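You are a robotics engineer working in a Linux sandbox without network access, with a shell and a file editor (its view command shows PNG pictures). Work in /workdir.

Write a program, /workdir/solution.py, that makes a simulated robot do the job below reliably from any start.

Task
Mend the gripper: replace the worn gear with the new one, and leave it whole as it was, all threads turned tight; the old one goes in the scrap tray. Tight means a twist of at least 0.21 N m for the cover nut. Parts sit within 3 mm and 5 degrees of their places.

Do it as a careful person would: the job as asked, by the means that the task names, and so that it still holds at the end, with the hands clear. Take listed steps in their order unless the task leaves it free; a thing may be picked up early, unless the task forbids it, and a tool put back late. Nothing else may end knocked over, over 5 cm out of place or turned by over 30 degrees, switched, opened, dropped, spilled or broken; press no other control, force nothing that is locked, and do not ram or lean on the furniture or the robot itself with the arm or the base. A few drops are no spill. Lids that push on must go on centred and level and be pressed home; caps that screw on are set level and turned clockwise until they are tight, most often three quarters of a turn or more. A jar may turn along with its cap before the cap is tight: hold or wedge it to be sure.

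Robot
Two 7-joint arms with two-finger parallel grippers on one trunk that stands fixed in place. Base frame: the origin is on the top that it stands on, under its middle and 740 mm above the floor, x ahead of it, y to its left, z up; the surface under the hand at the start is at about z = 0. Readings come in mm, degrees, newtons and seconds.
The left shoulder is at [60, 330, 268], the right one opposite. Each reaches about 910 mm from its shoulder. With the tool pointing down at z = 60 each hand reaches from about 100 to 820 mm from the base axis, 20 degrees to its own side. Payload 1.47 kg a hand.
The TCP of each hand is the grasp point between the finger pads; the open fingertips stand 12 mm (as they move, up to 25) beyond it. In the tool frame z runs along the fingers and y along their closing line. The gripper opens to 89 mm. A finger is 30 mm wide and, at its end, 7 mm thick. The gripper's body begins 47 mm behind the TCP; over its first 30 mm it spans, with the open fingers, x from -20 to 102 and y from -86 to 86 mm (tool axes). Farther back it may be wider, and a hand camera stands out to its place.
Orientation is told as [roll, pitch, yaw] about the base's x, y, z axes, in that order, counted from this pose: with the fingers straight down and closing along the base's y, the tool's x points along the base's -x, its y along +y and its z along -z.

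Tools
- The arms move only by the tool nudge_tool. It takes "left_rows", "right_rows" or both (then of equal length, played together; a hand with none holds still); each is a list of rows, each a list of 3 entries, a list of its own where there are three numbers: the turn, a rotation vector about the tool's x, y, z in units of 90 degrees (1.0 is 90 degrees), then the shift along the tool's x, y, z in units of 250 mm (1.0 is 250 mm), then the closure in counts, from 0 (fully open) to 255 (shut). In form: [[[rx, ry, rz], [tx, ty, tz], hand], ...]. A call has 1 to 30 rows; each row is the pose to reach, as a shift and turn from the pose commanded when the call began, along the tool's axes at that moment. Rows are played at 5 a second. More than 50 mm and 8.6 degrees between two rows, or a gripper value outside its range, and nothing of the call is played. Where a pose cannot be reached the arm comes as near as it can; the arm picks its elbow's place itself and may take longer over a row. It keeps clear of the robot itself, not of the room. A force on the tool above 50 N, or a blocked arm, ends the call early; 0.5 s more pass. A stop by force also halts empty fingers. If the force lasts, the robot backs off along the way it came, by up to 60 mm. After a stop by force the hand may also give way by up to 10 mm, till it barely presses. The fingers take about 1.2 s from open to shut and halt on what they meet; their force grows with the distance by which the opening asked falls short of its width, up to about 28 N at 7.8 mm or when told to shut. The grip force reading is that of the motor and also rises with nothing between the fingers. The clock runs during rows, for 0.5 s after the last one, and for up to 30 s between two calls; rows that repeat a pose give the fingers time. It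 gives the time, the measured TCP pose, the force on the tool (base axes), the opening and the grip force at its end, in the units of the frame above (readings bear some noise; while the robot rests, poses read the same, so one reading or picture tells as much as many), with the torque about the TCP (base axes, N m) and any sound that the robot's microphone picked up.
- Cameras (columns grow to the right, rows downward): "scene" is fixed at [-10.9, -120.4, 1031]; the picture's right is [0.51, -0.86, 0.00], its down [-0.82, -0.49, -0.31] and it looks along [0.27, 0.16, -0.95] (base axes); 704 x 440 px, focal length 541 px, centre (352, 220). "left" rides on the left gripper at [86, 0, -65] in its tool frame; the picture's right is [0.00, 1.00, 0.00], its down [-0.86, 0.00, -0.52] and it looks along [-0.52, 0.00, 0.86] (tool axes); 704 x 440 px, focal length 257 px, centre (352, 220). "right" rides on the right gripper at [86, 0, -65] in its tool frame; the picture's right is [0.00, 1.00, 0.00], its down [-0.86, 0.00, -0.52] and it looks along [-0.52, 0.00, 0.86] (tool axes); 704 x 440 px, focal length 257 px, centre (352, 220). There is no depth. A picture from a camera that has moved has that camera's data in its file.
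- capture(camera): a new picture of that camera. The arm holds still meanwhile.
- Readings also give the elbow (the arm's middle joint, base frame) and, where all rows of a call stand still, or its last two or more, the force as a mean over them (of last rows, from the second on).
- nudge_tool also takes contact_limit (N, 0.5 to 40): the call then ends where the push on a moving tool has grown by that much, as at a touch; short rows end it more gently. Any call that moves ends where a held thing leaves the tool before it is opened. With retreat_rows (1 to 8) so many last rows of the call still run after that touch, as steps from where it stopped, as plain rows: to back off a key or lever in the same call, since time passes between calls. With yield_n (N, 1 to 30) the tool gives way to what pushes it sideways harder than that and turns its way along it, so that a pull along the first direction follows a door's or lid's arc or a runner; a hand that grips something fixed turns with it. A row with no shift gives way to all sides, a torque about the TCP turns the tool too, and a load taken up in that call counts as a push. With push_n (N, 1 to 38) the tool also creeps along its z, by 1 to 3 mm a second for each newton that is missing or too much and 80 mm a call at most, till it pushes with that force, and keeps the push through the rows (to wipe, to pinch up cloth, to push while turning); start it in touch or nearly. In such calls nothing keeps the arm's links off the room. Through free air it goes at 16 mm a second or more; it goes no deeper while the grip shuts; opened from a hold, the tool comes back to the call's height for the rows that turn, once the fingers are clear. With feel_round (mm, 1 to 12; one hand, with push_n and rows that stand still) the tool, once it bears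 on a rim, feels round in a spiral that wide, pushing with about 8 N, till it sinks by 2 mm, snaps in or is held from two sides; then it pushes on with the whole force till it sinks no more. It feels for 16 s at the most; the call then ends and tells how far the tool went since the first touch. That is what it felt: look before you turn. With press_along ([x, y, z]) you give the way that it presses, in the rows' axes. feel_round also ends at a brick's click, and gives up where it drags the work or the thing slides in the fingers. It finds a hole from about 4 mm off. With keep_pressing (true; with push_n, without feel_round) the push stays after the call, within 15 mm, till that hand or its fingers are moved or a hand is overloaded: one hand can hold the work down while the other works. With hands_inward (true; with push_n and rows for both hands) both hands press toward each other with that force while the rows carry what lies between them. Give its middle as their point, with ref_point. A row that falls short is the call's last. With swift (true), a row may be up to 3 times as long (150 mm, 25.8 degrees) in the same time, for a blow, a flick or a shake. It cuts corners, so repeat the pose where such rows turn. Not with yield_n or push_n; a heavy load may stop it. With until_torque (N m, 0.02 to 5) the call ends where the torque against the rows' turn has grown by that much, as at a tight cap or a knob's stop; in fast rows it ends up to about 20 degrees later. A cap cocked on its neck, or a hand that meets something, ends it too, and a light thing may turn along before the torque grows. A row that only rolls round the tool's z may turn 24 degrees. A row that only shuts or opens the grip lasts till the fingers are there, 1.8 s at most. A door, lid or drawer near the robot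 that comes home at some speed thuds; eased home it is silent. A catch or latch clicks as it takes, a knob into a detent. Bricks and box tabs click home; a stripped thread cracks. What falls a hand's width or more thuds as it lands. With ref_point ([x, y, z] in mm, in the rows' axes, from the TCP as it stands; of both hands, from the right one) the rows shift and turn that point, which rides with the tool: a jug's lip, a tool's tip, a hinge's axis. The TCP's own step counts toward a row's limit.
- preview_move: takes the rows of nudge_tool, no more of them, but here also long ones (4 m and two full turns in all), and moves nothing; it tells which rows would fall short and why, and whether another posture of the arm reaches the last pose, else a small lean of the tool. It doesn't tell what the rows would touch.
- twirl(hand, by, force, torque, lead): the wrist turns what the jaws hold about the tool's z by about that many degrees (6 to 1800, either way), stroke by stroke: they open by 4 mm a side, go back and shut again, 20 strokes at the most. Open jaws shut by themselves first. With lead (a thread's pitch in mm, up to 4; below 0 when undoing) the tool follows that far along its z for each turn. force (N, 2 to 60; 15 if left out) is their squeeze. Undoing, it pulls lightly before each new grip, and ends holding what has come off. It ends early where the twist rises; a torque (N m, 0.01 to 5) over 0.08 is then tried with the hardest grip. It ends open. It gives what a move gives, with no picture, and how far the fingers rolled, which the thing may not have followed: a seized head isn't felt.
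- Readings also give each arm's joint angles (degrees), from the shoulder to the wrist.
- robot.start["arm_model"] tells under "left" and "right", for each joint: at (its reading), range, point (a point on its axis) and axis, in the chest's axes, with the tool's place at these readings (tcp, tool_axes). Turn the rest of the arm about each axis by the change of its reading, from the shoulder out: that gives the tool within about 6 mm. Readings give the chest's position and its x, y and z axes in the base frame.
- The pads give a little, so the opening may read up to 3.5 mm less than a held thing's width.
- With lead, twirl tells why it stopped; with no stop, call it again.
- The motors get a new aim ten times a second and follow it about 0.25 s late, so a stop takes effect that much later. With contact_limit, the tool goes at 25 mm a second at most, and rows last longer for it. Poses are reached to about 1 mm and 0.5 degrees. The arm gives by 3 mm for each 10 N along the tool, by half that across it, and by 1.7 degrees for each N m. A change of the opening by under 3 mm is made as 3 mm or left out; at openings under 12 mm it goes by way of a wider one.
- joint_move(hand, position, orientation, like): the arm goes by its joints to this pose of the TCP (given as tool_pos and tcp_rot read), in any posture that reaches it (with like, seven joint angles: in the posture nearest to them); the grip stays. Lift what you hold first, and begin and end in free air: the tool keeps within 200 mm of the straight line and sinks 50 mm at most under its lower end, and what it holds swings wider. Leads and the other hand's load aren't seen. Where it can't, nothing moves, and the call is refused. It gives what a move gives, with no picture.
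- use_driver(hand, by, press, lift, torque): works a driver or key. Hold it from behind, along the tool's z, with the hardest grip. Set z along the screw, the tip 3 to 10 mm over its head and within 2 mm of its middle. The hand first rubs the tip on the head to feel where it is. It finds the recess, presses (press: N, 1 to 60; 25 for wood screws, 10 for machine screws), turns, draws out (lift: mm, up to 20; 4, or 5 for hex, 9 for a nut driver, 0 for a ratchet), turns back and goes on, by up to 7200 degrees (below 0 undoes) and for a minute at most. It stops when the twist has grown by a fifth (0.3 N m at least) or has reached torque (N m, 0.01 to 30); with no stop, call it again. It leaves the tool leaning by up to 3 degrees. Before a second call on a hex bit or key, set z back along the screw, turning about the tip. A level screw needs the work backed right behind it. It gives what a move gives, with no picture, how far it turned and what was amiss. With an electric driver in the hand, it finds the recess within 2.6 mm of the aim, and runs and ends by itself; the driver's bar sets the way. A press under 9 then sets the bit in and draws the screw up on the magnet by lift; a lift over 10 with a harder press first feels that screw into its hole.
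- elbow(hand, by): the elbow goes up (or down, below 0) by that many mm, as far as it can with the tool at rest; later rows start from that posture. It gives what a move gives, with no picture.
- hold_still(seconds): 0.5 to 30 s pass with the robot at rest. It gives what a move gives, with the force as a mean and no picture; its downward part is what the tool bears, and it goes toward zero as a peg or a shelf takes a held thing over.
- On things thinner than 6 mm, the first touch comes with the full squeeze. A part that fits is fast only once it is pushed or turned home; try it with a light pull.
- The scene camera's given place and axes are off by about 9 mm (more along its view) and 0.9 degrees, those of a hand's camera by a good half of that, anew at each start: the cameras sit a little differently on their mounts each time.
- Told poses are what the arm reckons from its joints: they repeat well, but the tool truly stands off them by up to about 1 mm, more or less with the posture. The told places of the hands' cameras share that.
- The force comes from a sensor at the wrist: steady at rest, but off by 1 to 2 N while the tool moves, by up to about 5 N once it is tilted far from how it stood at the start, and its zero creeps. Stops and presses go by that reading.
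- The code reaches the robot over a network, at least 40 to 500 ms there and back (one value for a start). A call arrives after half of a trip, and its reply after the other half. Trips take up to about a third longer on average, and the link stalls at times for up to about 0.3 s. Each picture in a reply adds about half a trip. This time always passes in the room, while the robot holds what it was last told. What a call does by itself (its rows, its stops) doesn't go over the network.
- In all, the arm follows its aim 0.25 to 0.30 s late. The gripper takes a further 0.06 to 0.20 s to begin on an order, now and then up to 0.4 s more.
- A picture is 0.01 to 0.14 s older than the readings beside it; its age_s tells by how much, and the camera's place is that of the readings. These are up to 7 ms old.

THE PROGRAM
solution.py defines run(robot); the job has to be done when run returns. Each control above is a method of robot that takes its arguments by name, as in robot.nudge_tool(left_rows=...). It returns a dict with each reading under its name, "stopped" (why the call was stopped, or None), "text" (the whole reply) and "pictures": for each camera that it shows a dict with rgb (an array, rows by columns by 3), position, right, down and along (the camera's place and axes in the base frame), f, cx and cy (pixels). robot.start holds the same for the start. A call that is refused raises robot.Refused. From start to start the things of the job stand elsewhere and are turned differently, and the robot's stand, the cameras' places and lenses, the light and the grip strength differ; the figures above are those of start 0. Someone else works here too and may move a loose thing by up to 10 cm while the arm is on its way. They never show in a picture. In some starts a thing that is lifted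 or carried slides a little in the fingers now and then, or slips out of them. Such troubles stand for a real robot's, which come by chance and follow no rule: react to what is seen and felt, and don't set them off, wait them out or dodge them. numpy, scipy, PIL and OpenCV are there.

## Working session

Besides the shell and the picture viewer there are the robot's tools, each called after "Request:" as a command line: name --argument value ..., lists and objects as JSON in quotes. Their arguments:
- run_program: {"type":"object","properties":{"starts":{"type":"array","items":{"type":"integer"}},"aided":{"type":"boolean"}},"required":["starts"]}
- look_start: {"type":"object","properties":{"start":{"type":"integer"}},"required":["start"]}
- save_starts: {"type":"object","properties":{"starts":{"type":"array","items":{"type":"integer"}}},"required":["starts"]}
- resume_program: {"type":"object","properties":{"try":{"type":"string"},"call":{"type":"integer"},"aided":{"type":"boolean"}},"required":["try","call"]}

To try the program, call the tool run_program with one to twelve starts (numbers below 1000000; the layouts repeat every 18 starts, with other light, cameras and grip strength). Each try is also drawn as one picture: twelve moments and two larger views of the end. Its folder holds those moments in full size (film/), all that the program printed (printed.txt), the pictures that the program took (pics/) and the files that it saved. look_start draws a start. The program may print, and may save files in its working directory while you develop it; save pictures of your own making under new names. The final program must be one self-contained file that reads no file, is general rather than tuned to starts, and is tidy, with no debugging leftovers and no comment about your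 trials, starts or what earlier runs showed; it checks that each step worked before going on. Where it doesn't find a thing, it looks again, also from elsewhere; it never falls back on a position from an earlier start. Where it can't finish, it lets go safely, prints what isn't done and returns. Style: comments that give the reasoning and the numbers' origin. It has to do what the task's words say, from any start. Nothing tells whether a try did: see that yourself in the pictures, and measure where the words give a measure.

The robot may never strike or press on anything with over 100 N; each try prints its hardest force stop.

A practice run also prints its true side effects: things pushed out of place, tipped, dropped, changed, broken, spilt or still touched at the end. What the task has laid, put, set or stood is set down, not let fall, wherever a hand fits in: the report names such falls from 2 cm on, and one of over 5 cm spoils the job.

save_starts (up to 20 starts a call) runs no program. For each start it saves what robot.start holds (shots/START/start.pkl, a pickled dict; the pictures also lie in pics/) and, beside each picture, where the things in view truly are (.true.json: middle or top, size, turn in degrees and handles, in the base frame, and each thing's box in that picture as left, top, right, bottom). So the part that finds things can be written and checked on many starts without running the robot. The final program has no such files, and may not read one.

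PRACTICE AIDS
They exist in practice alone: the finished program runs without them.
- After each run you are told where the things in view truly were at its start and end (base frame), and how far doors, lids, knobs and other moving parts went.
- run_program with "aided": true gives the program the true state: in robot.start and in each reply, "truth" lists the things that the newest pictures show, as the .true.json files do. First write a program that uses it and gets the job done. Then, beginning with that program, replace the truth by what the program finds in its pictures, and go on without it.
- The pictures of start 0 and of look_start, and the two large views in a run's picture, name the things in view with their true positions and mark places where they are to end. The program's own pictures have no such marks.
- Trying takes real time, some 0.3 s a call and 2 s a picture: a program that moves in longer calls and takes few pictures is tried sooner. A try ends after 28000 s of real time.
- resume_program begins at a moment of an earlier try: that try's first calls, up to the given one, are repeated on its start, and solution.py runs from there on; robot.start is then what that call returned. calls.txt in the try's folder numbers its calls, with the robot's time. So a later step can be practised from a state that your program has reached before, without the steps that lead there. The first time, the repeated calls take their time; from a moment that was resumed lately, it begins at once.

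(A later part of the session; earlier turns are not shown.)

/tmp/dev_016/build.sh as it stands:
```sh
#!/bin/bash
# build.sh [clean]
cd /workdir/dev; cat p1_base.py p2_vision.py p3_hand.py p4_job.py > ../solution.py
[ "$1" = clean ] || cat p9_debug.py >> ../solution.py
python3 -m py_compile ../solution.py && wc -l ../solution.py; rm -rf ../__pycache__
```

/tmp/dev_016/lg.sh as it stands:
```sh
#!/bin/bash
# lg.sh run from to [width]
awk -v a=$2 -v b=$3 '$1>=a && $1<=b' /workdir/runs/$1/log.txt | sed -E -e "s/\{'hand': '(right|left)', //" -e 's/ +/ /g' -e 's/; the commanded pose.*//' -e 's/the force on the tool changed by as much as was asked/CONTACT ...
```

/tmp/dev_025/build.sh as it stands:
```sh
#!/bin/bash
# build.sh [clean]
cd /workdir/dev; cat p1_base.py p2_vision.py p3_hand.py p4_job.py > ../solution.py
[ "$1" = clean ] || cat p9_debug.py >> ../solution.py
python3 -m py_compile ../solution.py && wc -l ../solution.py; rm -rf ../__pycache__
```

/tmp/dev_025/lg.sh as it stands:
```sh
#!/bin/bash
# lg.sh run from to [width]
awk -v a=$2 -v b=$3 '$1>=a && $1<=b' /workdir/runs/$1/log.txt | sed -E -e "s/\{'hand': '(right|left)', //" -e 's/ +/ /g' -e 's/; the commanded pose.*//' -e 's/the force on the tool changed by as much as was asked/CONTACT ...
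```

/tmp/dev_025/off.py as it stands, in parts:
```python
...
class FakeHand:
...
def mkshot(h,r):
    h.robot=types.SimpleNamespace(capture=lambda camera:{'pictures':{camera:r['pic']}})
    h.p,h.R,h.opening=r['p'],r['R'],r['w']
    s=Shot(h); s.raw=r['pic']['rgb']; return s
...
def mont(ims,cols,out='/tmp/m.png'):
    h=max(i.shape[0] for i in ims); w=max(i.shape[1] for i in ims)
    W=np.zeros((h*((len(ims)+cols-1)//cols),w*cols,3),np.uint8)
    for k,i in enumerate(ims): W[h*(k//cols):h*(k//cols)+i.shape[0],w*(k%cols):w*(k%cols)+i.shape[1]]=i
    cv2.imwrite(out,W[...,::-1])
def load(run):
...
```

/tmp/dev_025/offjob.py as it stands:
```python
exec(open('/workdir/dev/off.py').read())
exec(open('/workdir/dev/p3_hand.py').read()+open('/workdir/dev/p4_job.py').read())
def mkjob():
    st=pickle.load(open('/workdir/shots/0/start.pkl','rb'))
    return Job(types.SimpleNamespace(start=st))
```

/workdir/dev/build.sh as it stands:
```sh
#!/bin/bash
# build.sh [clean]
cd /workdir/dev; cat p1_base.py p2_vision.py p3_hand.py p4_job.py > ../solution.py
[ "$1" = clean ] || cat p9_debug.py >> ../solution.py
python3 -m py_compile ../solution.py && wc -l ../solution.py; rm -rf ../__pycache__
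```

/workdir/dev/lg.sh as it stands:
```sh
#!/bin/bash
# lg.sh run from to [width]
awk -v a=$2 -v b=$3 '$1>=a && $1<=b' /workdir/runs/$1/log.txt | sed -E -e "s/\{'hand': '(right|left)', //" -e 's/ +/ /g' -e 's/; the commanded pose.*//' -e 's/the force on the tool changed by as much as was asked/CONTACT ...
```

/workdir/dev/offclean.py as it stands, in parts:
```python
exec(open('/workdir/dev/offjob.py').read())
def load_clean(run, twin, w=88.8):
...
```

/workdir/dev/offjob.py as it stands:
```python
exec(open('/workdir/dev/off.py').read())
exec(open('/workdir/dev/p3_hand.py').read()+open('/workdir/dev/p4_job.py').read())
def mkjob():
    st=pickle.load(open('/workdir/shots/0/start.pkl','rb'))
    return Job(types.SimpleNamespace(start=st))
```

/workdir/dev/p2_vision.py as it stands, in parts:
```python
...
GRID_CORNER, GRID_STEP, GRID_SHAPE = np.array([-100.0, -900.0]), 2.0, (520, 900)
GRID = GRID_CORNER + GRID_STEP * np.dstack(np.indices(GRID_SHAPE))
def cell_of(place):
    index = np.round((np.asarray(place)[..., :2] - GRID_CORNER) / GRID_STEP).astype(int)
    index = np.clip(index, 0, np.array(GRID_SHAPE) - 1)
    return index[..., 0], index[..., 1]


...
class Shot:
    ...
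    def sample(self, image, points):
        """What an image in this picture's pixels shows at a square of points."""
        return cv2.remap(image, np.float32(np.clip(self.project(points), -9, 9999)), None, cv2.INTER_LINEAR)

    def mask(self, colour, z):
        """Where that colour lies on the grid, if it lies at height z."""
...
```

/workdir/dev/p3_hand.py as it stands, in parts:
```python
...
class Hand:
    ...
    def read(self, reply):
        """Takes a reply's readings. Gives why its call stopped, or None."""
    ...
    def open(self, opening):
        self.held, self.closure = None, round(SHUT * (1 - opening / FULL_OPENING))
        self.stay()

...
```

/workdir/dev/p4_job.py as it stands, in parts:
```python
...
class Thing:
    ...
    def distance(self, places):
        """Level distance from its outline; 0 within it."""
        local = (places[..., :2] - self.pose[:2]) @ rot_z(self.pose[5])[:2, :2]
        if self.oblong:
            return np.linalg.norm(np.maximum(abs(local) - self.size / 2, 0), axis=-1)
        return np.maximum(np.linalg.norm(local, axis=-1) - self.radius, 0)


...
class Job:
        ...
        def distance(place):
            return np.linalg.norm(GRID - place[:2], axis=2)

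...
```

```bash
cd /workdir; for r in $(ls runs | tail -2); do echo $r; dev/lg.sh $r 0 60 200 | grep -vE " fit |> approach|free_spot|lower"; done
```

```text
054_start126
 0 0.0 > retrieve (right) 
 1 524.4 . nudge r 2r p [374.7, 182.5, 114.9] [0.2, -0.1, -61.5] w 0.0 g 16.7 F [-0.2, -0.2, 0.2] Tz 0.01 e 482 q [36, 35, 29, 92, -19, 58, -48] 
 1 524.4 > salvage (right,second nut) 
 2 526.8 . nudge r 2r p [374.7, 182.4, 114.7] [0.2, -0.1, -61.5] w 88.8 g 0.0 F [-0.2, -0.2, 0.2] Tz 0.01 e 482 q [36, 35, 29, 92, -19, 58, -48] 
 2 526.8 > hunt (right,second nut) 
 3 528.3 . nudge r 3r p [374.9, 182.4, 170.8] [0.2, -0.1, -61.5] w 88.8 g 0.0 F [-0.1, -0.1, 0.4] Tz 0.01 e 495 q [35, 31, 30, 88, -17, 65, -50] 
 4 533.0 . nudge r 20r p [374.0, 182.1, 170.0] [0.1, 0.0, 168.5] w 88.8 g 0.1 F [-0.1, -0.1, 0.3] Tz 0.01 e 501 q [52, 28, 9, 89, -5, 64, 73] 
 6 536.6 . nudge r 12r p [373.8, 181.4, 169.6] [0.1, 0.1, -121.3] w 88.8 g 0.1 F [-0.1, 0.0, 0.5] Tz 0.01 e 500 q [42, 29, 20, 89, -11, 64, 7] 
 8 540.0 . nudge r 11r p [374.1, 181.8, 169.9] [0.1, 0.0, -51.6] w 88.8 g 0.0 F [-0.1, -0.1, 0.4] Tz 0.0 e 494 q [34, 32, 32, 88, -18, 65, -59] 
 9 540.0 fit_top [374.46 182.33 61.56 -1.23 -0.38 0. ]
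 9 540.0 < hunt [374.46 182.33 61.56 -1.23 -0.38 0. ]
 9 540.0 > unscrew (second nut,61.00) 
 9 540.0 > reach_for (right,second nut,238.48) 
 10 543.5 . nudge r 2r p [374.0, 181.9, 169.8] [0.1, 0.0, -51.6] w 47.2 g 0.1 F [0.0, -0.1, 0.6] Tz 0.01 e 494 q [34, 32, 32, 88, -18, 65, -59] 
 11 546.6 . nudge r 12r p [373.8, 182.8, 119.0] [-0.1, -0.1, -121.7] w 47.2 g 0.1 F [-0.3, -0.2, 0.5] Tz 0.01 e 487 q [43, 33, 19, 92, -12, 57, 8] 
 12 548.7 . nudge r 7r {'contact_limit': 8} p [374.1, 182.3, 89.5] [-0.1, -0.1, -121.6] w 47.2 g 0.0 F [-0.3, -0.1, 0.4] Tz 0.01 e 479 q [44, 35, 18, 93, -13, 54, 8] 
 12 548.7 < reach_for True
 13 586.9 . twirl r 0r 'by': -360.0, 'force': 40, 'lead': -1.0} p [375.0, 181.6, 90.9] [0.3, -0.2, -48.5] w 41.9 g 0.0 F [-0.1, 0.1, 0.4] Tz 0.01 e 473 q [34, 38, 31, 93, -23, 55, -59] fingers rolled:
 13 586.9 > centre_on_nut (second nut,61.00) 
 14 590.0 . nudge r 12r p [374.9, 182.0, 89.2] [-0.1, -0.3, -121.8] w 41.9 g 0.0 F [-0.1, 0.1, 0.3] Tz 0.0 e 479 q [44, 35, 18, 93, -12, 54, 8] 
 14 590.0 > pull_off (second nut) 
 15 591.8 . nudge r 2r p [374.5, 182.3, 89.1] [-0.2, -0.3, -121.7] w 28.1 g 28.2 F [-1.4, 0.9, 0.5] Tz 0.01 e 479 q [44, 35, 18, 93, -12, 54, 8] 
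 16 594.6 . nudge r 10r {'contact_limit': 8} p [375.1, 181.7, 92.9] [0.1, -0.2, -62.0] w 28.1 g 27.9 F [-0.3, -0.7, -0.3] Tz 0.01 e 475 q [35, 37, 29, 93, -21, 56, -47] 
 17 596.1 . nudge r 4r {'contact_limit': 8} p [374.5, 182.0, 97.9] [0.1, -0.2, -62.0] w 28.1 g 28.3 F [-0.3, -0.1, -0.5] Tz 0.0 e 476 q [35, 36, 29, 93, -20, 56, -47] 
 17 596.1 < pull_off True
 17 596.1 > put_aside (right) 
 17 596.1 > lift_out (right) 
 18 598.0 . nudge r 6r {'contact_limit': 15} p [375.1, 182.0, 112.5] [0.1, -0.2, -62.0] w 28.1 g 27.6 F [-0.3, 0.1, -0.5] Tz 0.0 e 480 q [35, 35, 29, 92, -20, 58, -47] 
 18 598.0 > lay_down (right,0.00) 
 18 598.0 > carry (right,[344. 260. 0. 0. 0. 0.],289.31,0.00) 
 19 600.9 . nudge r 8r p [343.3, 260.0, 65.8] [0.0, 0.1, -70.5] w 28.1 g 28.2 F [-0.3, 0.0, -0.5] Tz 0.01 e 423 q [47, 49, 25, 76, -22, 60, -34] 
 20 602.9 . nudge r 6r {'contact_limit': 5} p [343.4, 259.7, 42.6] [0.0, 0.1, -70.5] w 28.1 g 27.8 F [-0.3, -0.1, -0.5] Tz 0.0 e 414 q [48, 51, 25, 76, -23, 57, -33] 
 21 605.5 . nudge r 11r {'contact_limit': 3.5} p [343.8, 259.7, 29.4] [0.0, 0.1, -70.5] w 28.1 g 27.7 F [-0.1, 0.2, 0.6] Tz 0.01 e 408 q [48, 53, 24, 76, -23, 56, -33] stop@9: CONTACT
 21 605.5 > let_go (right,second nut) 
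 22 607.1 . nudge r 2r p [343.8, 259.7, 29.4] [0.0, 0.1, -70.5] w 46.9 g 0.1 F [-0.2, -0.2, 0.2] Tz 0.01 e 408 q [48, 53, 24, 76, -23, 56, -33] 
 23 609.1 . nudge r 6r p [343.7, 260.2, 115.3] [0.0, 0.1, -70.5] w 46.9 g 0.0 F [-0.2, 0.0, 0.2] Tz 0.01 e 438 q [47, 46, 26, 73, -20, 65, -35] 
 23 609.1 > stand_down () 
 24 610.6 . nudge r 2r p [343.7, 259.9, 114.9] [0.0, 0.0, -70.5] w 62.0 g 0.1 F [-0.2, -0.1, 0.2] Tz 0.01 e 438 q [47, 46, 26, 73, -20, 65, -35] 
 25 613.0 . nudge r 8r p [343.6, 260.4, 249.5] [0.0, 0.0, -70.5] w 62.0 g 0.1 F [-0.2, -0.2, 0.2] Tz 0.01 e 451 q [50, 43, 27, 56, -18, 85, -37] 
055_start132
 0 0.0 > retrieve (right) 
 1 710.8 . nudge r 2r p [275.5, 119.3, 114.5] [-0.3, 0.0, -115.4] w 0.0 g 17.4 F [0.0, 0.1, 0.0] Tz 0.0 e 525 q [-63, -24, 124, 119, 26, 51, -19] 
 1 710.8 > salvage (right,worn gear) 
 2 713.2 . nudge r 2r p [275.6, 119.0, 115.1] [-0.3, 0.0, -115.4] w 88.9 g 0.0 F [0.2, 0.0, 0.2] Tz 0.0 e 525 q [-63, -23, 124, 119, 26, 51, -18] 
 2 713.2 > hunt (right,worn gear) 
 3 714.8 . nudge r 3r p [276.1, 119.2, 170.4] [-0.3, 0.0, -115.5] w 88.9 g 0.0 F [0.4, 0.2, 0.2] Tz 0.01 e 539 q [-58, -18, 118, 115, 19, 58, -14] 
 4 718.0 . nudge r 12r p [276.0, 119.8, 170.0] [0.0, 0.1, 174.4] w 88.9 g 0.1 F [0.1, -0.1, 0.1] Tz 0.0 e 522 q [-49, -27, 105, 114, 30, 61, 48] 
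 6 721.8 . nudge r 12r p [276.2, 120.1, 170.2] [0.1, 0.0, -115.7] w 88.9 g 0.1 F [0.1, 0.1, 0.0] Tz 0.0 e 539 q [-58, -18, 118, 115, 19, 58, -14] 
 8 725.5 . nudge r 12r p [275.9, 119.5, 170.0] [0.0, -0.1, -45.8] w 88.9 g 0.0 F [0.0, 0.0, 0.1] Tz 0.01 e 545 q [-69, -14, 130, 116, 12, 56, -79] 
 9 725.5 fit_top None
 9 725.5 fit_body None
 10 731.9 . nudge r 5r p [275.8, 119.5, 290.1] [0.0, -0.1, -45.9] w 88.9 g 0.0 F [0.1, 0.1, 0.0] Tz 0.0 e 556 q [-63, -6, 125, 102, 6, 74, -74] 
 11 737.0 . nudge r 21r p [275.9, 119.9, 289.4] [-0.1, -0.2, 174.6] w 88.9 g 0.1 F [0.2, 0.1, 0.0] Tz 0.01 e 555 q [-55, -8, 116, 102, 8, 74, 64] 
 13 740.5 . nudge r 11r p [275.8, 120.4, 290.2] [-0.1, -0.2, -115.6] w 88.9 g 0.1 F [0.1, -0.1, 0.3] Tz 0.0 e 555 q [-61, -7, 122, 102, 7, 75, -5] 
 15 744.1 . nudge r 12r p [275.7, 120.3, 289.8] [-0.1, -0.1, -45.5] w 88.9 g 0.1 F [0.2, -0.1, -0.2] Tz 0.0 e 555 q [-62, -7, 124, 102, 6, 74, -75] 
 16 744.1 fit_top None
 16 744.1 fit_body None
 16 744.1 < hunt [274.99 120.05 38.94 0. 0. 360.03]
 16 744.1 > grip (right,worn gear,244.45,0.00) 
 16 744.1 > reach_for (right,worn gear,244.45,0.00) 
 17 750.9 . nudge r 2r p [275.6, 120.3, 289.8] [-0.1, -0.1, -45.6] w 38.0 g 0.0 F [0.1, -0.1, 0.0] Tz 0.0 e 555 q [-62, -7, 124, 102, 6, 74, -74] 
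 18 754.1 . nudge r 12r p [275.8, 120.5, 114.7] [-0.2, 0.1, -115.4] w 38.0 g 0.0 F [0.1, 0.0, 0.1] Tz 0.0 e 526 q [-64, -23, 125, 118, 25, 50, -18] 
 19 756.7 . nudge r 9r {'contact_limit': 8} p [275.2, 120.0, 76.3] [-0.2, 0.1, -115.4] w 38.0 g 0.0 F [0.1, 0.2, 0.1] Tz 0.0 e 514 q [-68, -27, 130, 120, 29, 46, -21] 
 19 756.7 < reach_for True
 20 758.6 . nudge r 2r p [275.3, 120.0, 76.5] [-0.2, 0.1, -115.9] w 17.5 g 22.5 F [0.1, 0.3, 0.4] Tz 0.01 e 514 q [-68, -27, 130, 120, 29, 46, -20] 
 20 758.6 < grip True
 20 758.6 > put_aside (right,0.00) 
 20 758.6 > lift_out (right) 
 21 762.8 . nudge r 17r {'contact_limit': 15} p [274.8, 120.1, 121.5] [-0.2, 0.1, -115.9] w 17.5 g 22.8 F [0.3, 0.1, -0.2] Tz 0.0 e 529 q [-64, -22, 125, 118, 24, 51, -17] 
 21 762.8 > lay_down (right,0.00) 
 21 762.8 > carry (right,[330. -12. 0. 0. 0. 0.03],244.65,0.00) 
 22 766.6 . nudge r 12r p [330.2, -11.4, 75.0] [0.2, -0.1, -115.4] w 17.5 g 22.8 F [-0.1, 0.0, -0.1] Tz 0.0 e 549 q [-64, -13, 115, 138, 19, 38, -29] 
 23 768.6 . nudge r 6r {'contact_limit': 5} p [330.4, -12.0, 52.0] [0.2, -0.1, -115.4] w 17.5 g 23.8 F [0.1, -0.1, -0.2] Tz 0.01 e 539 q [-70, -18, 121, 139, 27, 35, -34] 
 24 771.3 . nudge r 11r {'contact_limit': 3.5} p [330.5, -11.8, 37.9] [0.2, -0.1, -115.4] w 17.5 g 23.2 F [0.2, -0.1, 0.3] Tz 0.0 e 532 q [-72, -20, 124, 138, 31, 34, -37] stop@10: CONTACT
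 24 771.3 > let_go (right,worn gear) 
 25 772.9 . nudge r 2r p [330.5, -11.7, 37.9] [0.2, -0.1, -115.4] w 38.0 g 0.0 F [0.2, 0.0, 0.1] Tz 0.0 e 532 q [-72, -20, 124, 138, 31, 34, -37] 
 26 774.7 . nudge r 5r p [330.7, -11.3, 115.3] [0.2, 0.0, -115.4] w 38.0 g 0.1 F [0.1, 0.0, -0.1] Tz 0.0 e 561 q [-48, 0, 98, 137, 0, 43, -15] 
 26 774.7 > stand_down () 
 27 776.3 . nudge r 2r p [330.6, -11.2, 115.3] [0.2, 0.0, -115.4] w 52.8 g 0.0 F [0.1, -0.1, 0.0] Tz 0.01 e 561 q [-48, 0, 98, 137, 0, 43, -15] 
 28 778.7 . nudge r 8r p [330.0, -12.1, 249.9] [0.2, 0.0, -115.4] w 52.8 g 0.0 F [0.1, 0.2, -0.2] Tz 0.01 e 550 q [-65, 22, 122, 124, -20, 69, 2] 
```

```bash
cd /workdir; dev/build.sh; cat dev/p8_inject.py >> solution.py; python3 -m py_compile solution.py; rm -rf __pycache__
```

```text
1499 ../solution.py
```

Request:
run_program --starts '[18,19,20,21,22,23,24,25,26,27,28,29]' --aided true

```text
start 18: the program ran to its end; ended at 1426 s after 351 calls; force stops 0; side effects: none; picture: runs/056_start18/film.png
truly, at the start (base frame, mm): short jaw middle [316.0, 102.0, 46.0], turned -90.0 degrees; long jaw middle [337.0, 137.0, 46.0], turned -90.0 degrees; new gear middle [202.0, 304.0, 11.0], turned -178.0 degrees; gripper cover middle [375.0, 120.0, 60.0], turned -90.0 degrees; cover nut middle [375.0, 182.0, 63.0], turned -90.0 degrees; cover nut middle [375.0, 58.0, 63.0], turned -90.0 degrees; grip scrap top [335.0, -260.0, 4.0], turned -90.0 degrees; scrap tray middle [335.0, -260.0, 15.0], turned -90.0 degrees; gripper leaflet middle [608.0, 202.0, 133.0], turned -84.0 degrees
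truly, at the end (base frame, mm): short jaw middle [316.0, 102.0, 46.0], turned -90.0 degrees; long jaw middle [337.0, 137.0, 46.0], turned -90.0 degrees; new gear middle [375.0, 120.0, 50.0], turned 151.0 degrees; gripper cover middle [375.0, 120.0, 60.0], turned -90.0 degrees; cover nut middle [375.0, 182.0, 62.0], turned -160.0 degrees; cover nut middle [375.0, 58.0, 62.0], turned -117.0 degrees; gripper leaflet middle [608.0, 202.0, 133.0], turned -84.0 degrees
inj 56 first nut lift_out; inj 155 first nut lift_out; inj 187 second nut carry; inj 202 cover lift_out; inj 216 cover lift_out; calls 351 t 1425.5

start 19: the program ran to its end; ended at 1268 s after 281 calls; force stops 0; side effects: none; picture: runs/056_start19/film.png
truly, at the start (base frame, mm): short jaw middle [292.0, -128.0, 46.0], turned -45.0 degrees; long jaw middle [282.0, -89.0, 46.0], turned -45.0 degrees; new gear middle [153.0, 227.0, 11.0], turned 8.0 degrees; gripper cover middle [322.0, -74.0, 60.0], turned -45.0 degrees; cover nut middle [278.0, -30.0, 63.0], turned -45.0 degrees; cover nut middle [366.0, -118.0, 63.0], turned -45.0 degrees; grip scrap top [562.0, -371.0, 4.0], turned -45.0 degrees; gripper leaflet middle [566.0, 13.0, 133.0], turned -58.0 degrees; scrap tray middle [562.0, -371.0, 15.0], turned -45.0 degrees
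truly, at the end (base frame, mm): short jaw middle [291.0, -127.0, 48.0], turned -48.0 degrees; long jaw middle [282.0, -89.0, 46.0], turned -45.0 degrees; new gear middle [322.0, -74.0, 50.0], turned -75.0 degrees; gripper cover middle [322.0, -74.0, 61.0], turned -45.0 degrees; cover nut middle [278.0, -30.0, 64.0], turned -4.0 degrees; cover nut middle [366.0, -118.0, 63.0], turned -99.0 degrees; worn gear middle [562.0, -371.0, 15.0], turned -94.0 degrees; grip scrap top [562.0, -371.0, 4.0], turned -45.0 degrees; gripper leaflet middle [566.0, 13.0, 133.0], turned -58.0 degrees
inj 39 new gear carry; inj 171 cover carry; inj 218 first nut carry; calls 281 t 1267.9

start 20: the program ran to its end; ended at 1671 s after 427 calls; force stops 0; side effects: none; picture: runs/056_start20/film.png
truly, at the start (base frame, mm): short jaw middle [216.0, 103.0, 46.0], turned -90.0 degrees; long jaw middle [236.0, 137.0, 46.0], turned -90.0 degrees; new gear middle [284.0, 369.0, 11.0], turned 107.0 degrees; gripper cover middle [275.0, 120.0, 60.0], turned -90.0 degrees; cover nut middle [275.0, 182.0, 63.0], turned -90.0 degrees; cover nut middle [275.0, 58.0, 63.0], turned -90.0 degrees; grip scrap top [235.0, -260.0, 4.0], turned -90.0 degrees; gripper leaflet middle [512.0, 87.0, 133.0], turned -88.0 degrees
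truly, at the end (base frame, mm): short jaw middle [216.0, 102.0, 46.0], turned -90.0 degrees; long jaw middle [237.0, 138.0, 46.0], turned -90.0 degrees; new gear middle [275.0, 120.0, 50.0], turned 150.0 degrees; gripper cover middle [275.0, 119.0, 60.0], turned -90.0 degrees; cover nut middle [275.0, 182.0, 62.0], turned -16.0 degrees; cover nut middle [275.0, 58.0, 62.0], turned -157.0 degrees; worn gear middle [239.0, -258.0, 15.0], turned -131.0 degrees; grip scrap top [235.0, -260.0, 4.0], turned -90.0 degrees; gripper leaflet middle [512.0, 87.0, 133.0], turned -88.0 degrees
inj 55 first nut lift_out; inj 202 first nut carry; The first nut has slipped out of the fingers.
inj 284 first nut carry; inj 319 first nut carry; inj 356 first nut carry; calls 427 t 1671.2

start 21: the program ran to its end; ended at 1470 s after 347 calls; force stops 0; side effects: none; picture: runs/056_start21/film.png
truly, at the start (base frame, mm): short jaw middle [216.0, 102.0, 46.0], turned -90.0 degrees; long jaw middle [237.0, 137.0, 46.0], turned -90.0 degrees; new gear middle [361.0, 267.0, 11.0], turned -174.0 degrees; gripper cover middle [275.0, 120.0, 60.0], turned -90.0 degrees; cover nut middle [275.0, 182.0, 63.0], turned -90.0 degrees; cover nut middle [275.0, 58.0, 63.0], turned -90.0 degrees; grip scrap top [235.0, -260.0, 4.0], turned -90.0 degrees; gripper leaflet middle [558.0, 19.0, 133.0], turned -88.0 degrees; scrap tray middle [235.0, -260.0, 15.0], turned -90.0 degrees
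truly, at the end (base frame, mm): short jaw middle [216.0, 102.0, 46.0], turned -90.0 degrees; long jaw middle [237.0, 137.0, 46.0], turned -90.0 degrees; new gear middle [275.0, 120.0, 50.0], turned -151.0 degrees; gripper cover middle [275.0, 120.0, 60.0], turned -90.0 degrees; cover nut middle [275.0, 182.0, 62.0], turned 22.0 degrees; cover nut middle [275.0, 58.0, 62.0], turned 13.0 degrees; worn gear middle [246.0, -234.0, 15.0], turned -122.0 degrees; grip scrap top [235.0, -260.0, 4.0], turned -90.0 degrees; gripper leaflet middle [558.0, 19.0, 133.0], turned -88.0 degrees
inj 57 first nut lift_out; inj 77 first nut lift_out; inj 133 worn gear carry; inj 201 first nut carry; inj 241 first nut carry; calls 347 t 1470.3

start 22: the program ran to its end; ended at 1333 s after 277 calls; force stops 0; side effects: none; picture: runs/056_start22/film.png
truly, at the start (base frame, mm): short jaw middle [216.0, 102.0, 46.0], turned -90.0 degrees; long jaw middle [237.0, 137.0, 46.0], turned -90.0 degrees; new gear middle [322.0, 532.0, 11.0], turned -122.0 degrees; gripper cover middle [275.0, 120.0, 60.0], turned -90.0 degrees; cover nut middle [275.0, 182.0, 63.0], turned -90.0 degrees; cover nut middle [275.0, 58.0, 63.0], turned -90.0 degrees; grip scrap top [235.0, -260.0, 4.0], turned -90.0 degrees; gripper leaflet middle [527.0, 45.0, 133.0], turned -92.0 degrees
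truly, at the end (base frame, mm): short jaw middle [216.0, 102.0, 46.0], turned -90.0 degrees; long jaw middle [237.0, 137.0, 46.0], turned -90.0 degrees; new gear middle [275.0, 119.0, 50.0], turned -88.0 degrees; gripper cover middle [275.0, 120.0, 60.0], turned -90.0 degrees; cover nut middle [275.0, 182.0, 62.0], turned 5.0 degrees; cover nut middle [275.0, 58.0, 62.0], turned -97.0 degrees; worn gear middle [235.0, -248.0, 15.0], turned -124.0 degrees; grip scrap top [235.0, -260.0, 4.0], turned -90.0 degrees; gripper leaflet middle [527.0, 45.0, 133.0], turned -92.0 degrees
inj 41 new gear carry; inj 77 first nut lift_out; inj 97 first nut lift_out; inj 146 cover carry; inj 164 worn gear approach; calls 277 t 1332.9

start 23: the program ran to its end; ended at 632 s after 108 calls; force stops 0; side effects: none; picture: runs/056_start23/film.png
truly, at the start (base frame, mm): short jaw middle [216.0, 102.0, 46.0], turned -90.0 degrees; long jaw middle [237.0, 137.0, 46.0], turned -90.0 degrees; new gear middle [333.0, 354.0, 11.0], turned 125.0 degrees; gripper cover middle [275.0, 120.0, 60.0], turned -90.0 degrees; cover nut middle [275.0, 182.0, 63.0], turned -90.0 degrees; cover nut middle [275.0, 58.0, 63.0], turned -90.0 degrees; grip scrap top [235.0, -260.0, 4.0], turned -90.0 degrees; gripper leaflet middle [551.0, 0.0, 133.0], turned -93.0 degrees; scrap tray middle [235.0, -260.0, 15.0], turned -90.0 degrees
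truly, at the end (base frame, mm): short jaw middle [216.0, 102.0, 46.0], turned -90.0 degrees; long jaw middle [237.0, 137.0, 46.0], turned -90.0 degrees; new gear middle [327.0, 259.0, 11.0], turned 164.0 degrees; gripper cover middle [275.0, 120.0, 60.0], turned -90.0 degrees; cover nut middle [275.0, 351.0, 13.0], turned -120.0 degrees; cover nut middle [274.0, -22.0, 8.0], turned -26.0 degrees; grip scrap top [235.0, -260.0, 4.0], turned -90.0 degrees; gripper leaflet middle [551.0, 0.0, 133.0], turned -93.0 degrees
inj 73 second nut lift_out; inj 92 second nut carry; Stopped: the fallen second nut cannot be set upright. Not done: take off the second nut, take off the cover, scrap the worn gear, put in the new gear, check the jaws, put on the cover, screw on the first nut, screw on the second nut.
calls 108 t 632.1

start 24: the program ran to its end; ended at 1200 s after 304 calls; force stops 0; side effects: none; picture: runs/056_start24/film.png
truly, at the start (base frame, mm): short jaw middle [216.0, 102.0, 46.0], turned -90.0 degrees; long jaw middle [237.0, 137.0, 46.0], turned -90.0 degrees; new gear middle [265.0, 478.0, 11.0], turned -93.0 degrees; gripper cover middle [275.0, 120.0, 60.0], turned -90.0 degrees; cover nut middle [275.0, 182.0, 63.0], turned -90.0 degrees; cover nut middle [275.0, 58.0, 63.0], turned -90.0 degrees; grip scrap top [235.0, -260.0, 4.0], turned -90.0 degrees; gripper leaflet middle [513.0, 62.0, 133.0], turned -81.0 degrees; scrap tray middle [235.0, -260.0, 15.0], turned -90.0 degrees
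truly, at the end (base frame, mm): short jaw middle [216.0, 102.0, 46.0], turned -90.0 degrees; long jaw middle [237.0, 137.0, 46.0], turned -90.0 degrees; new gear middle [285.0, 260.0, 11.0], turned -56.0 degrees; gripper cover middle [273.0, -94.0, 11.0], turned -180.0 degrees; cover nut middle [209.0, -22.0, 8.0], turned 15.0 degrees; cover nut middle [274.0, -22.0, 8.0], turned -62.0 degrees; worn gear middle [220.0, -234.0, 17.0], turned -1.0 degrees; grip scrap top [248.0, -263.0, 4.0], turned -86.0 degrees; scrap tray middle [248.0, -263.0, 15.0], turned -86.0 degrees; gripper leaflet middle [513.0, 62.0, 133.0], turned -81.0 degrees
inj 57 first nut lift_out; inj 72 first nut lift_out; inj 119 cover lift_out; inj 145 worn gear carry; Stopped: the fallen worn gear cannot be set upright. Not done: scrap the worn gear, put in the new gear, check the jaws, put on the cover, screw on the first nut, screw on the second nut.
calls 304 t 1200.0

start 25: the program ran to its end; ended at 1368 s after 339 calls; force stops 0; side effects: none; picture: runs/056_start25/film.png
truly, at the start (base frame, mm): short jaw middle [216.0, 103.0, 46.0], turned -90.0 degrees; long jaw middle [236.0, 137.0, 46.0], turned -90.0 degrees; new gear middle [244.0, 457.0, 11.0], turned -163.0 degrees; gripper cover middle [275.0, 120.0, 60.0], turned -90.0 degrees; cover nut middle [275.0, 182.0, 63.0], turned -90.0 degrees; cover nut middle [275.0, 58.0, 63.0], turned -90.0 degrees; grip scrap top [235.0, -260.0, 4.0], turned -90.0 degrees; gripper leaflet middle [512.0, -12.0, 133.0], turned -101.0 degrees
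truly, at the end (base frame, mm): short jaw middle [216.0, 102.0, 46.0], turned -90.0 degrees; long jaw middle [237.0, 138.0, 46.0], turned -90.0 degrees; new gear middle [275.0, 120.0, 50.0], turned 121.0 degrees; gripper cover middle [275.0, 120.0, 60.0], turned -90.0 degrees; cover nut middle [275.0, 182.0, 62.0], turned -49.0 degrees; cover nut middle [275.0, 58.0, 62.0], turned 129.0 degrees; worn gear middle [236.0, -259.0, 15.0], turned -122.0 degrees; grip scrap top [235.0, -260.0, 4.0], turned -90.0 degrees; gripper leaflet middle [512.0, -12.0, 133.0], turned -101.0 degrees
inj 97 worn gear lift_out; inj 134 worn gear carry; The worn gear has slipped out of the fingers.
inj 174 worn gear carry; inj 194 worn gear carry; inj 236 new gear carry; calls 339 t 1368.2

start 26: the program ran to its end; ended at 1169 s after 242 calls; force stops 0; side effects: none; picture: runs/056_start26/film.png
truly, at the start (base frame, mm): short jaw middle [216.0, 102.0, 46.0], turned -90.0 degrees; long jaw middle [237.0, 137.0, 46.0], turned -90.0 degrees; new gear middle [272.0, 245.0, 11.0], turned -80.0 degrees; gripper cover middle [275.0, 120.0, 60.0], turned -90.0 degrees; cover nut middle [275.0, 182.0, 63.0], turned -90.0 degrees; cover nut middle [275.0, 58.0, 63.0], turned -90.0 degrees; grip scrap top [235.0, -260.0, 4.0], turned -90.0 degrees; gripper leaflet middle [510.0, 209.0, 133.0], turned -76.0 degrees; scrap tray middle [235.0, -260.0, 15.0], turned -90.0 degrees
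truly, at the end (base frame, mm): short jaw middle [216.0, 102.0, 46.0], turned -90.0 degrees; long jaw middle [237.0, 137.0, 46.0], turned -90.0 degrees; new gear middle [275.0, 120.0, 50.0], turned 150.0 degrees; gripper cover middle [275.0, 120.0, 60.0], turned -90.0 degrees; cover nut middle [275.0, 182.0, 62.0], turned -59.0 degrees; cover nut middle [275.0, 58.0, 62.0], turned -4.0 degrees; worn gear middle [239.0, -259.0, 15.0], turned -130.0 degrees; grip scrap top [236.0, -260.0, 4.0], turned -90.0 degrees; gripper leaflet middle [510.0, 209.0, 133.0], turned -76.0 degrees
inj 107 new gear carry; inj 123 new gear carry; inj 204 second nut carry; calls 242 t 1168.8

start 27: the program ran to its end; ended at 1326 s after 302 calls; force stops 0; side effects: none; picture: runs/056_start27/film.png
truly, at the start (base frame, mm): short jaw middle [316.0, 103.0, 46.0], turned -90.0 degrees; long jaw middle [336.0, 137.0, 46.0], turned -90.0 degrees; new gear middle [256.0, 338.0, 11.0], turned 20.0 degrees; gripper cover middle [375.0, 120.0, 60.0], turned -90.0 degrees; cover nut middle [375.0, 182.0, 63.0], turned -90.0 degrees; cover nut middle [375.0, 58.0, 63.0], turned -90.0 degrees; grip scrap top [335.0, -260.0, 4.0], turned -90.0 degrees; gripper leaflet middle [603.0, 234.0, 133.0], turned -74.0 degrees; scrap tray middle [335.0, -260.0, 15.0], turned -90.0 degrees
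truly, at the end (base frame, mm): short jaw middle [316.0, 103.0, 46.0], turned -90.0 degrees; long jaw middle [337.0, 137.0, 46.0], turned -90.0 degrees; new gear middle [375.0, 120.0, 50.0], turned -3.0 degrees; gripper cover middle [375.0, 119.0, 60.0], turned -90.0 degrees; cover nut middle [375.0, 182.0, 62.0], turned -149.0 degrees; cover nut middle [375.0, 58.0, 62.0], turned 79.0 degrees; worn gear middle [334.0, -260.0, 15.0], turned -25.0 degrees; gripper leaflet middle [603.0, 234.0, 133.0], turned -74.0 degrees
inj 56 first nut lift_out; inj 77 first nut carry; inj 119 worn gear carry; inj 133 worn gear carry; inj 195 new gear carry; calls 302 t 1326.4

start 28: the program ran to its end; ended at 1298 s after 318 calls; force stops 0; side effects: none; picture: runs/056_start28/film.png
truly, at the start (base frame, mm): short jaw middle [216.0, 103.0, 46.0], turned -90.0 degrees; long jaw middle [236.0, 137.0, 46.0], turned -90.0 degrees; new gear middle [365.0, 341.0, 11.0], turned 43.0 degrees; gripper cover middle [275.0, 120.0, 60.0], turned -90.0 degrees; cover nut middle [275.0, 182.0, 63.0], turned -90.0 degrees; cover nut middle [275.0, 58.0, 63.0], turned -90.0 degrees; grip scrap top [235.0, -260.0, 4.0], turned -90.0 degrees; gripper leaflet middle [548.0, 56.0, 133.0], turned -85.0 degrees
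truly, at the end (base frame, mm): short jaw middle [216.0, 102.0, 46.0], turned -90.0 degrees; long jaw middle [237.0, 137.0, 46.0], turned -90.0 degrees; new gear middle [275.0, 120.0, 50.0], turned 90.0 degrees; gripper cover middle [275.0, 121.0, 60.0], turned -90.0 degrees; cover nut middle [275.0, 182.0, 62.0], turned 80.0 degrees; cover nut middle [275.0, 58.0, 62.0], turned -42.0 degrees; worn gear middle [340.0, -210.0, 11.0], turned 65.0 degrees; grip scrap top [235.0, -260.0, 4.0], turned -90.0 degrees; gripper leaflet middle [548.0, 56.0, 133.0], turned -85.0 degrees
inj 42 new gear carry; inj 115 worn gear carry; inj 136 worn gear carry; inj 152 worn gear carry; inj 169 worn gear carry; The first nut has slipped out of the fingers.
calls 318 t 1297.9

start 29: the program ran to its end; ended at 1343 s after 296 calls; force stops 0; side effects: none; picture: runs/056_start29/film.png
truly, at the start (base frame, mm): short jaw middle [316.0, 102.0, 46.0], turned -90.0 degrees; long jaw middle [337.0, 137.0, 46.0], turned -90.0 degrees; new gear middle [201.0, 129.0, 11.0], turned 149.0 degrees; gripper cover middle [375.0, 120.0, 60.0], turned -90.0 degrees; cover nut middle [375.0, 182.0, 63.0], turned -90.0 degrees; cover nut middle [375.0, 58.0, 63.0], turned -90.0 degrees; grip scrap top [335.0, -260.0, 4.0], turned -90.0 degrees; scrap tray middle [335.0, -260.0, 15.0], turned -90.0 degrees; gripper leaflet middle [612.0, 53.0, 133.0], turned -94.0 degrees
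truly, at the end (base frame, mm): short jaw middle [316.0, 102.0, 46.0], turned -90.0 degrees; long jaw middle [337.0, 137.0, 46.0], turned -90.0 degrees; new gear middle [375.0, 119.0, 50.0], turned 60.0 degrees; gripper cover middle [375.0, 119.0, 60.0], turned -90.0 degrees; cover nut middle [375.0, 182.0, 62.0], turned 75.0 degrees; cover nut middle [375.0, 58.0, 62.0], turned -14.0 degrees; worn gear middle [335.0, -261.0, 15.0], turned -58.0 degrees; grip scrap top [335.0, -260.0, 4.0], turned -90.0 degrees; gripper leaflet middle [612.0, 53.0, 133.0], turned -94.0 degrees
inj 51 second nut lift_out; inj 91 worn gear carry; inj 118 worn gear carry; inj 139 worn gear carry; The second nut has slipped out of the fingers.
calls 296 t 1343.4
```

```bash
cd /workdir; f() { dev/lg.sh $1 $2 $3 ${4:-170} | grep -vE " fit |> approach|free_spot|lower|\. nudge|TRUE|> hunt|reach_for \(|> spot|lay_down|let_go"; }; f 056_start28 169 200; dev/lg.sh 056_start28 169 192 300 | grep TRUE | tail -1; echo; f 056_start24 145 215; dev/lg.sh 056_start24 145 160 400 | grep TRUE | tail -1
```

```text
 169 708.3 INJECT worn gear carry 16 25
 169 708.3 ! carry Dropped('the worn gear is lost')
 179 723.9 fit_top [ 339.73 -210.33 0.51 0.08 -1.34 4.85]
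 179 723.9 < hunt [ 339.73 -210.33 0.51 0.08 -1.34 4.85]
 179 723.9 > lies_in_tray () 
 180 728.7 > find (right,scrap tray) 
 182 731.8 < spot [ 234.35 -260.05 0. 0. 0. 179.82]
 184 733.3 < spot [ 234.55 -260.15 0. 0. 0. 179.86]
 184 733.3 < find True
 185 733.3 < lies_in_tray True
 185 733.3 > install (new gear) 
 185 733.3 > mesh_phase () 
 188 739.5 < mesh_phase -0.10
 188 739.5 > set_in (new gear,39.00,-0.10) 
 188 739.5 > pick (new gear) 
 188 739.5 > find (right,new gear) 
 190 745.0 < spot [320.51 259.74 0. 0. 0. 86.85]
 190 745.0 < find True
 190 745.0 > grip (right,new gear,-128.90) 
 193 752.2 < reach_for True
 194 753.8 < grip True
 194 753.8 > insert (39.00,-0.10) {'wary': True}
 194 753.8 > carry (right,[274.6 120.17 39.03 0. 0. -0.17],233.98) 
 196 758.2 > sits_in_hand (right) 
 197 758.2 < sits_in_hand True
 190 745.0 TRUE new gear [321, 260, 11] z0 y87 t0; gripper cover [194, -70, 11] z0 y-90 t0; cover nut [270, 246, 8] z0 y112 t0; cover nut [275, -20, 8] z0 y-15 t0

 145 826.9 INJECT worn gear carry 2 4
 145 826.9 ! carry Dropped('the worn gear is lost')
 145 826.9 > retrieve (right) 
 146 828.5 > salvage (right,worn gear) 
 154 842.8 fit_top None
 154 842.8 fit_body [ 206. -230. 22. -31.26 177.27 0. ]
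 154 842.8 < hunt [ 206. -230. 22. -31.26 177.27 0. ]
 154 842.8 > tip_up (right,worn gear) 
 154 842.8 > grip (right,worn gear,214.44,20) 
 157 856.6 < reach_for False
 159 859.3 < grip False
 167 873.4 fit_top None
 167 873.4 fit_body [ 208. -232. 22. -31.26 177.27 0. ]
 167 873.4 < hunt [ 208. -232. 22. -31.26 177.27 0. ]
 167 873.4 > tip_up (right,worn gear) 
 167 873.4 > grip (right,worn gear,213.55,20) 
 170 887.0 < reach_for False
 172 889.6 < grip False
 180 903.6 fit_top None
 180 903.6 fit_body [ 210. -232. 22. -61.56 169.14 0. ]
 180 903.6 < hunt [ 210. -232. 22. -61.56 169.14 0. ]
 180 903.6 > tip_up (right,worn gear) 
 180 903.6 > grip (right,worn gear,213.19,20) 
 183 917.2 < reach_for False
 185 919.9 < grip False
 193 933.8 fit_top None
 193 933.8 fit_body [ 210. -234. 22. -31.26 177.27 0. ]
 193 933.8 < hunt [ 210. -234. 22. -31.26 177.27 0. ]
 193 933.8 > tip_up (right,worn gear) 
 193 933.8 > grip (right,worn gear,212.66,20) 
 196 947.5 < reach_for False
 198 950.3 < grip False
 206 964.4 fit_top None
 206 964.4 fit_body [ 210. -232. 22. 0. 180. 0.]
 206 964.4 < hunt [ 210. -232. 22. 0. 180. 0.]
 206 964.4 > tip_up (right,worn gear) 
 206 964.4 > grip (right,worn gear,213.19,20) 
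 209 978.2 < reach_for False
 211 980.9 < grip False
 154 842.8 TRUE new gear [285, 260, 11] z0 y-56 t0; gripper cover [273, -94, 11] z0 y-180 t0; cover nut [209, -22, 8] z0 y15 t0; cover nut [274, -22, 8] z0 y-62 t0; worn gear [209, -229, 17] z-7 y-5 t122; scrap tray [235, -260, 15] z0 y-90 t0
```

```bash
cd /workdir; f() { dev/lg.sh $1 $2 $3 ${4:-170} | grep -vE " fit |> approach|free_spot|lower|\. nudge|TRUE|> hunt|reach_for \(|> spot|lay_down|let_go"; }; f 056_start23 92 108; echo; f 056_start19 168 212;  python3 - <<'E'
import pickle
for r in pickle.load(open('/workdir/runs/056_start19/rec.pkl','rb')):
    if r['n']>140:
        print(r['n'],r['ctx'][-1],[(t['centre'],t['yaw'],t['tilt']) for t in r['truth'] if t['name']=='short jaw'],end='; ')
E
```

```text
 92 602.6 INJECT second nut carry 1 7
 92 602.6 ! carry Dropped('the second nut is lost')
 92 602.6 > retrieve (right) 
 93 603.5 > salvage (right,second nut) 
 101 617.2 fit_top None
 101 617.2 fit_body [283.09 346.75 13.8 -45. -77.94 0. ]
 101 617.2 < hunt [283.09 346.75 13.8 -45. -77.94 0. ]
 108 632.1 fit_top None
 108 632.1 fit_body [281.09 344.75 13.8 -45. -77.94 0. ]
 108 632.1 < hunt [281.09 344.75 13.8 -45. -77.94 0. ]
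 108 632.1 ! salvage GiveUp('the fallen second nut cannot be set upright')
 108 632.1 ! retrieve GiveUp('the fallen second nut cannot be set upright')
 108 632.1 ! put_aside GiveUp('the fallen second nut cannot be set upright')
 108 632.1 ! unscrew GiveUp('the fallen second nut cannot be set upright')
 108 632.1 ! salvage GiveUp('the fallen second nut cannot be set upright')
 108 632.1 ! retrieve GiveUp('the fallen second nut cannot be set upright')
 108 632.1 ! put_aside GiveUp('the fallen second nut cannot be set upright')
 108 632.1 ! unscrew GiveUp('the fallen second nut cannot be set upright')
 108 632.1 > stand_down () 

 169 728.3 > sits_in_hand (right) 
 170 728.3 < sits_in_hand False
 170 728.3 < insert False
 170 728.3 > put_aside (right) 
 170 728.3 > lift_out (right) 
 170 728.3 > carry (right,[ 350. -266. 0. 0. 0. 135.2],-19.24,0.00) 
 171 732.2 INJECT cover carry 7 14
 171 732.2 ! carry Dropped('the cover is lost')
 171 732.2 > retrieve (right) 
 172 733.3 > salvage (right,cover) 
 181 751.3 fit_top [ 335.99 -207.52 6.41 8.83 3.79 111.25]
 181 751.3 < hunt [ 335.99 -207.52 6.41 8.83 3.79 111.25]
 181 751.3 > grip (right,cover,281.96,0.00) 
 184 777.1 < reach_for True
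 185 778.8 < grip True
 185 778.8 > put_aside (right,0.00) 
 185 778.8 > carry (right,[ 350. -266. 0. 0. 0. 135.2],125.98,0.00) 
 191 797.1 > pick (cover) 
 191 797.1 > find (right,cover) 
 193 799.6 < spot [ 348.19 -263.98 0. 0. 0. -42.92]
 193 799.6 < find True
 193 799.6 > grip (right,cover,162.40) 
 196 806.6 < reach_for True
 197 808.3 < grip True
 197 808.3 > insert (50.00,0.00) {'wary': True}
 197 808.3 > carry (right,[320.47 -74.59 50.01 0. 0. 45.2 ],250.42) 
 199 814.2 > sits_in_hand (right) 
 200 814.2 < sits_in_hand True
 204 821.7 < insert True
 206 825.0 > sits_home (cover) 
 209 827.8 < sits_home True
 209 827.8 > screw_on (first nut) 
 209 827.8 > set_in (first nut,61.00) 
 209 827.8 > pick (first nut) 
 209 827.8 > find (right,first nut) 
 211 831.4 < spot [ 418.41 -175.18 0. 0. 0. 90. ]
 211 831.4 < find True
 211 831.4 > grip (right,first nut,158.40) 
141 find [([292.0, -128.0, 46.0], -45.0, 0)]; 149 sits_in_hand [([292.0, -128.0, 46.0], -45.0, 0)]; 158 sits_home [([292.0, -128.0, 46.0], -45.0, 0)]; 161 mesh_phase [([292.0, -128.0, 46.0], -45.0, 0)]; 163 find [([292.0, -128.0, 46.0], -45.0, 0)]; 170 sits_in_hand [([292.0, -128.0, 46.0], -45.0, 0)]; 177 hunt [([291.0, -127.0, 47.0], -48.0, 2)]; 179 hunt [([291.0, -127.0, 47.0], -48.0, 2)]; 181 hunt [([291.0, -127.0, 47.0], -48.0, 2)]; 193 find [([291.0, -127.0, 47.0], -48.0, 2)]; 200 sits_in_hand [([291.0, -127.0, 47.0], -48.0, 2)]; 209 sits_home [([291.0, -127.0, 47.0], -48.0, 2)]; 211 find [([291.0, -127.0, 47.0], -48.0, 2)]; 223 hunt [([291.0, -127.0, 47.0], -48.0, 2)]; 225 hunt [([291.0, -127.0, 47.0], -48.0, 2)]; 227 hunt [([291.0, -127.0, 47.0], -48.0, 2)]; 229 find [([291.0, -127.0, 47.0], -48.0, 2)]; 236 sits_in_hand [([291.0, -127.0, 47.0], -48.0, 2)]; 254 sits_home [([291.0, -127.0, 48.0], -48.0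, 1)]; 256 find [([291.0, -127.0, 48.0], -48.0, 1)]; 264 sits_in_hand [([291.0, -127.0, 48.0], -48.0, 1)]; 279 sits_home [([291.0, -127.0, 48.0], -48.0, 0)]; 
```

```bash
cd /workdir/dev; cat > /tmp/t.py <<'E'
exec(open('/workdir/dev/offjob.py').read())
job=mkjob(); rows=[]; keep=[]
for d in sorted(glob.glob('/workdir/runs/0[3-5]*/rec.pkl')):
    run=d.split('/')[-2]
    if int(run[:3])<36 or int(run[:3]) in (38,39,43,44,45,46,47,48,54,55): continue
    rec=pickle.load(open(d,'rb')); files=sorted(f for f in glob.glob(f'/workdir/runs/{run}/pics/*.png') if '/000_' not in f)
    for i,(r,f) in enumerate(zip(rec,files)):
        if r['ctx'][-1]=='lies_in_tray':
            r['pic']['rgb']=cv2.imread(f)[...,::-1].copy(); r['run']=run; r['has']=r['poses']['worn gear']; keep.append(r)
        if r['ctx'][-2:]==['scrap_worn_gear','find'] and rec[i+1]['ctx'][-2:]!=['scrap_worn_gear','find']:
            r['pic']['rgb']=cv2.imread(f)[...,::-1].copy(); r['run']=run; r['has']=None; keep.append(r)
pickle.dump(keep,open('/tmp/tray.pkl','wb')); print(len(keep))
E
python3 /tmp/t.py; cat > /tmp/t2.py <<'E'
exec(open('/workdir/dev/offjob.py').read())
job=mkjob()
def shot(r):
    h=FakeHand(r['side']); h.mount=r['mount']; h.table_tint=r['tint']; h.camera_place,h.camera_axes=r['cam']
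    return mkshot(h,r)
K=pickle.load(open('/tmp/tray.pkl','rb')); ims=[]; A=[]
for r in K:
    if r['has'] is None: continue
    s=shot(r); job.tray.pose=r['poses']['scrap tray']
    m=s.mask('brass',12); area=m[job.tray.distance(GRID)==0].sum()*4
    inside=job.tray.distance(r['has'])==0
    A.append((int(area),bool(inside)))
    if not inside or area>2500 or area<330:
        c=cell_of(job.tray.pose); pts=np.dstack([GRID,np.full(GRID_SHAPE,12.)])[c[0]-50:c[0]+50,c[1]-50:c[1]+50]
        im=s.sample(s.raw,pts); mm=im.copy(); mm[m[c[0]-50:c[0]+50,c[1]-50:c[1]+50]]=(255,255,0)
        im=cv2.resize(np.vstack([im,mm]),None,fx=1.5,fy=1.5); cv2.putText(im,f"{r['run'][-3:]} {area} {'in' if inside else 'OUT'}",(2,12),0,0.45,(255,255,255)); ims.append(im)
print(sorted(a for a,i in A if i)); print(sorted(a for a,i in A if not i))
mont(ims[:27],9)
E
python3 /tmp/t2.py
```

```text
101
[680, 684, 688, 688, 704, 708, 712, 728, 740, 740, 748, 760, 760, 768, 772, 772, 772, 772, 776, 776, 788, 792, 804, 808, 812, 812, 816, 828, 828, 832, 836, 836, 840, 848, 848, 856, 860, 860, 868, 884, 908, 912, 928, 932, 944, 952]
[0, 0, 0, 40, 100, 128, 128, 132, 148, 192]
```

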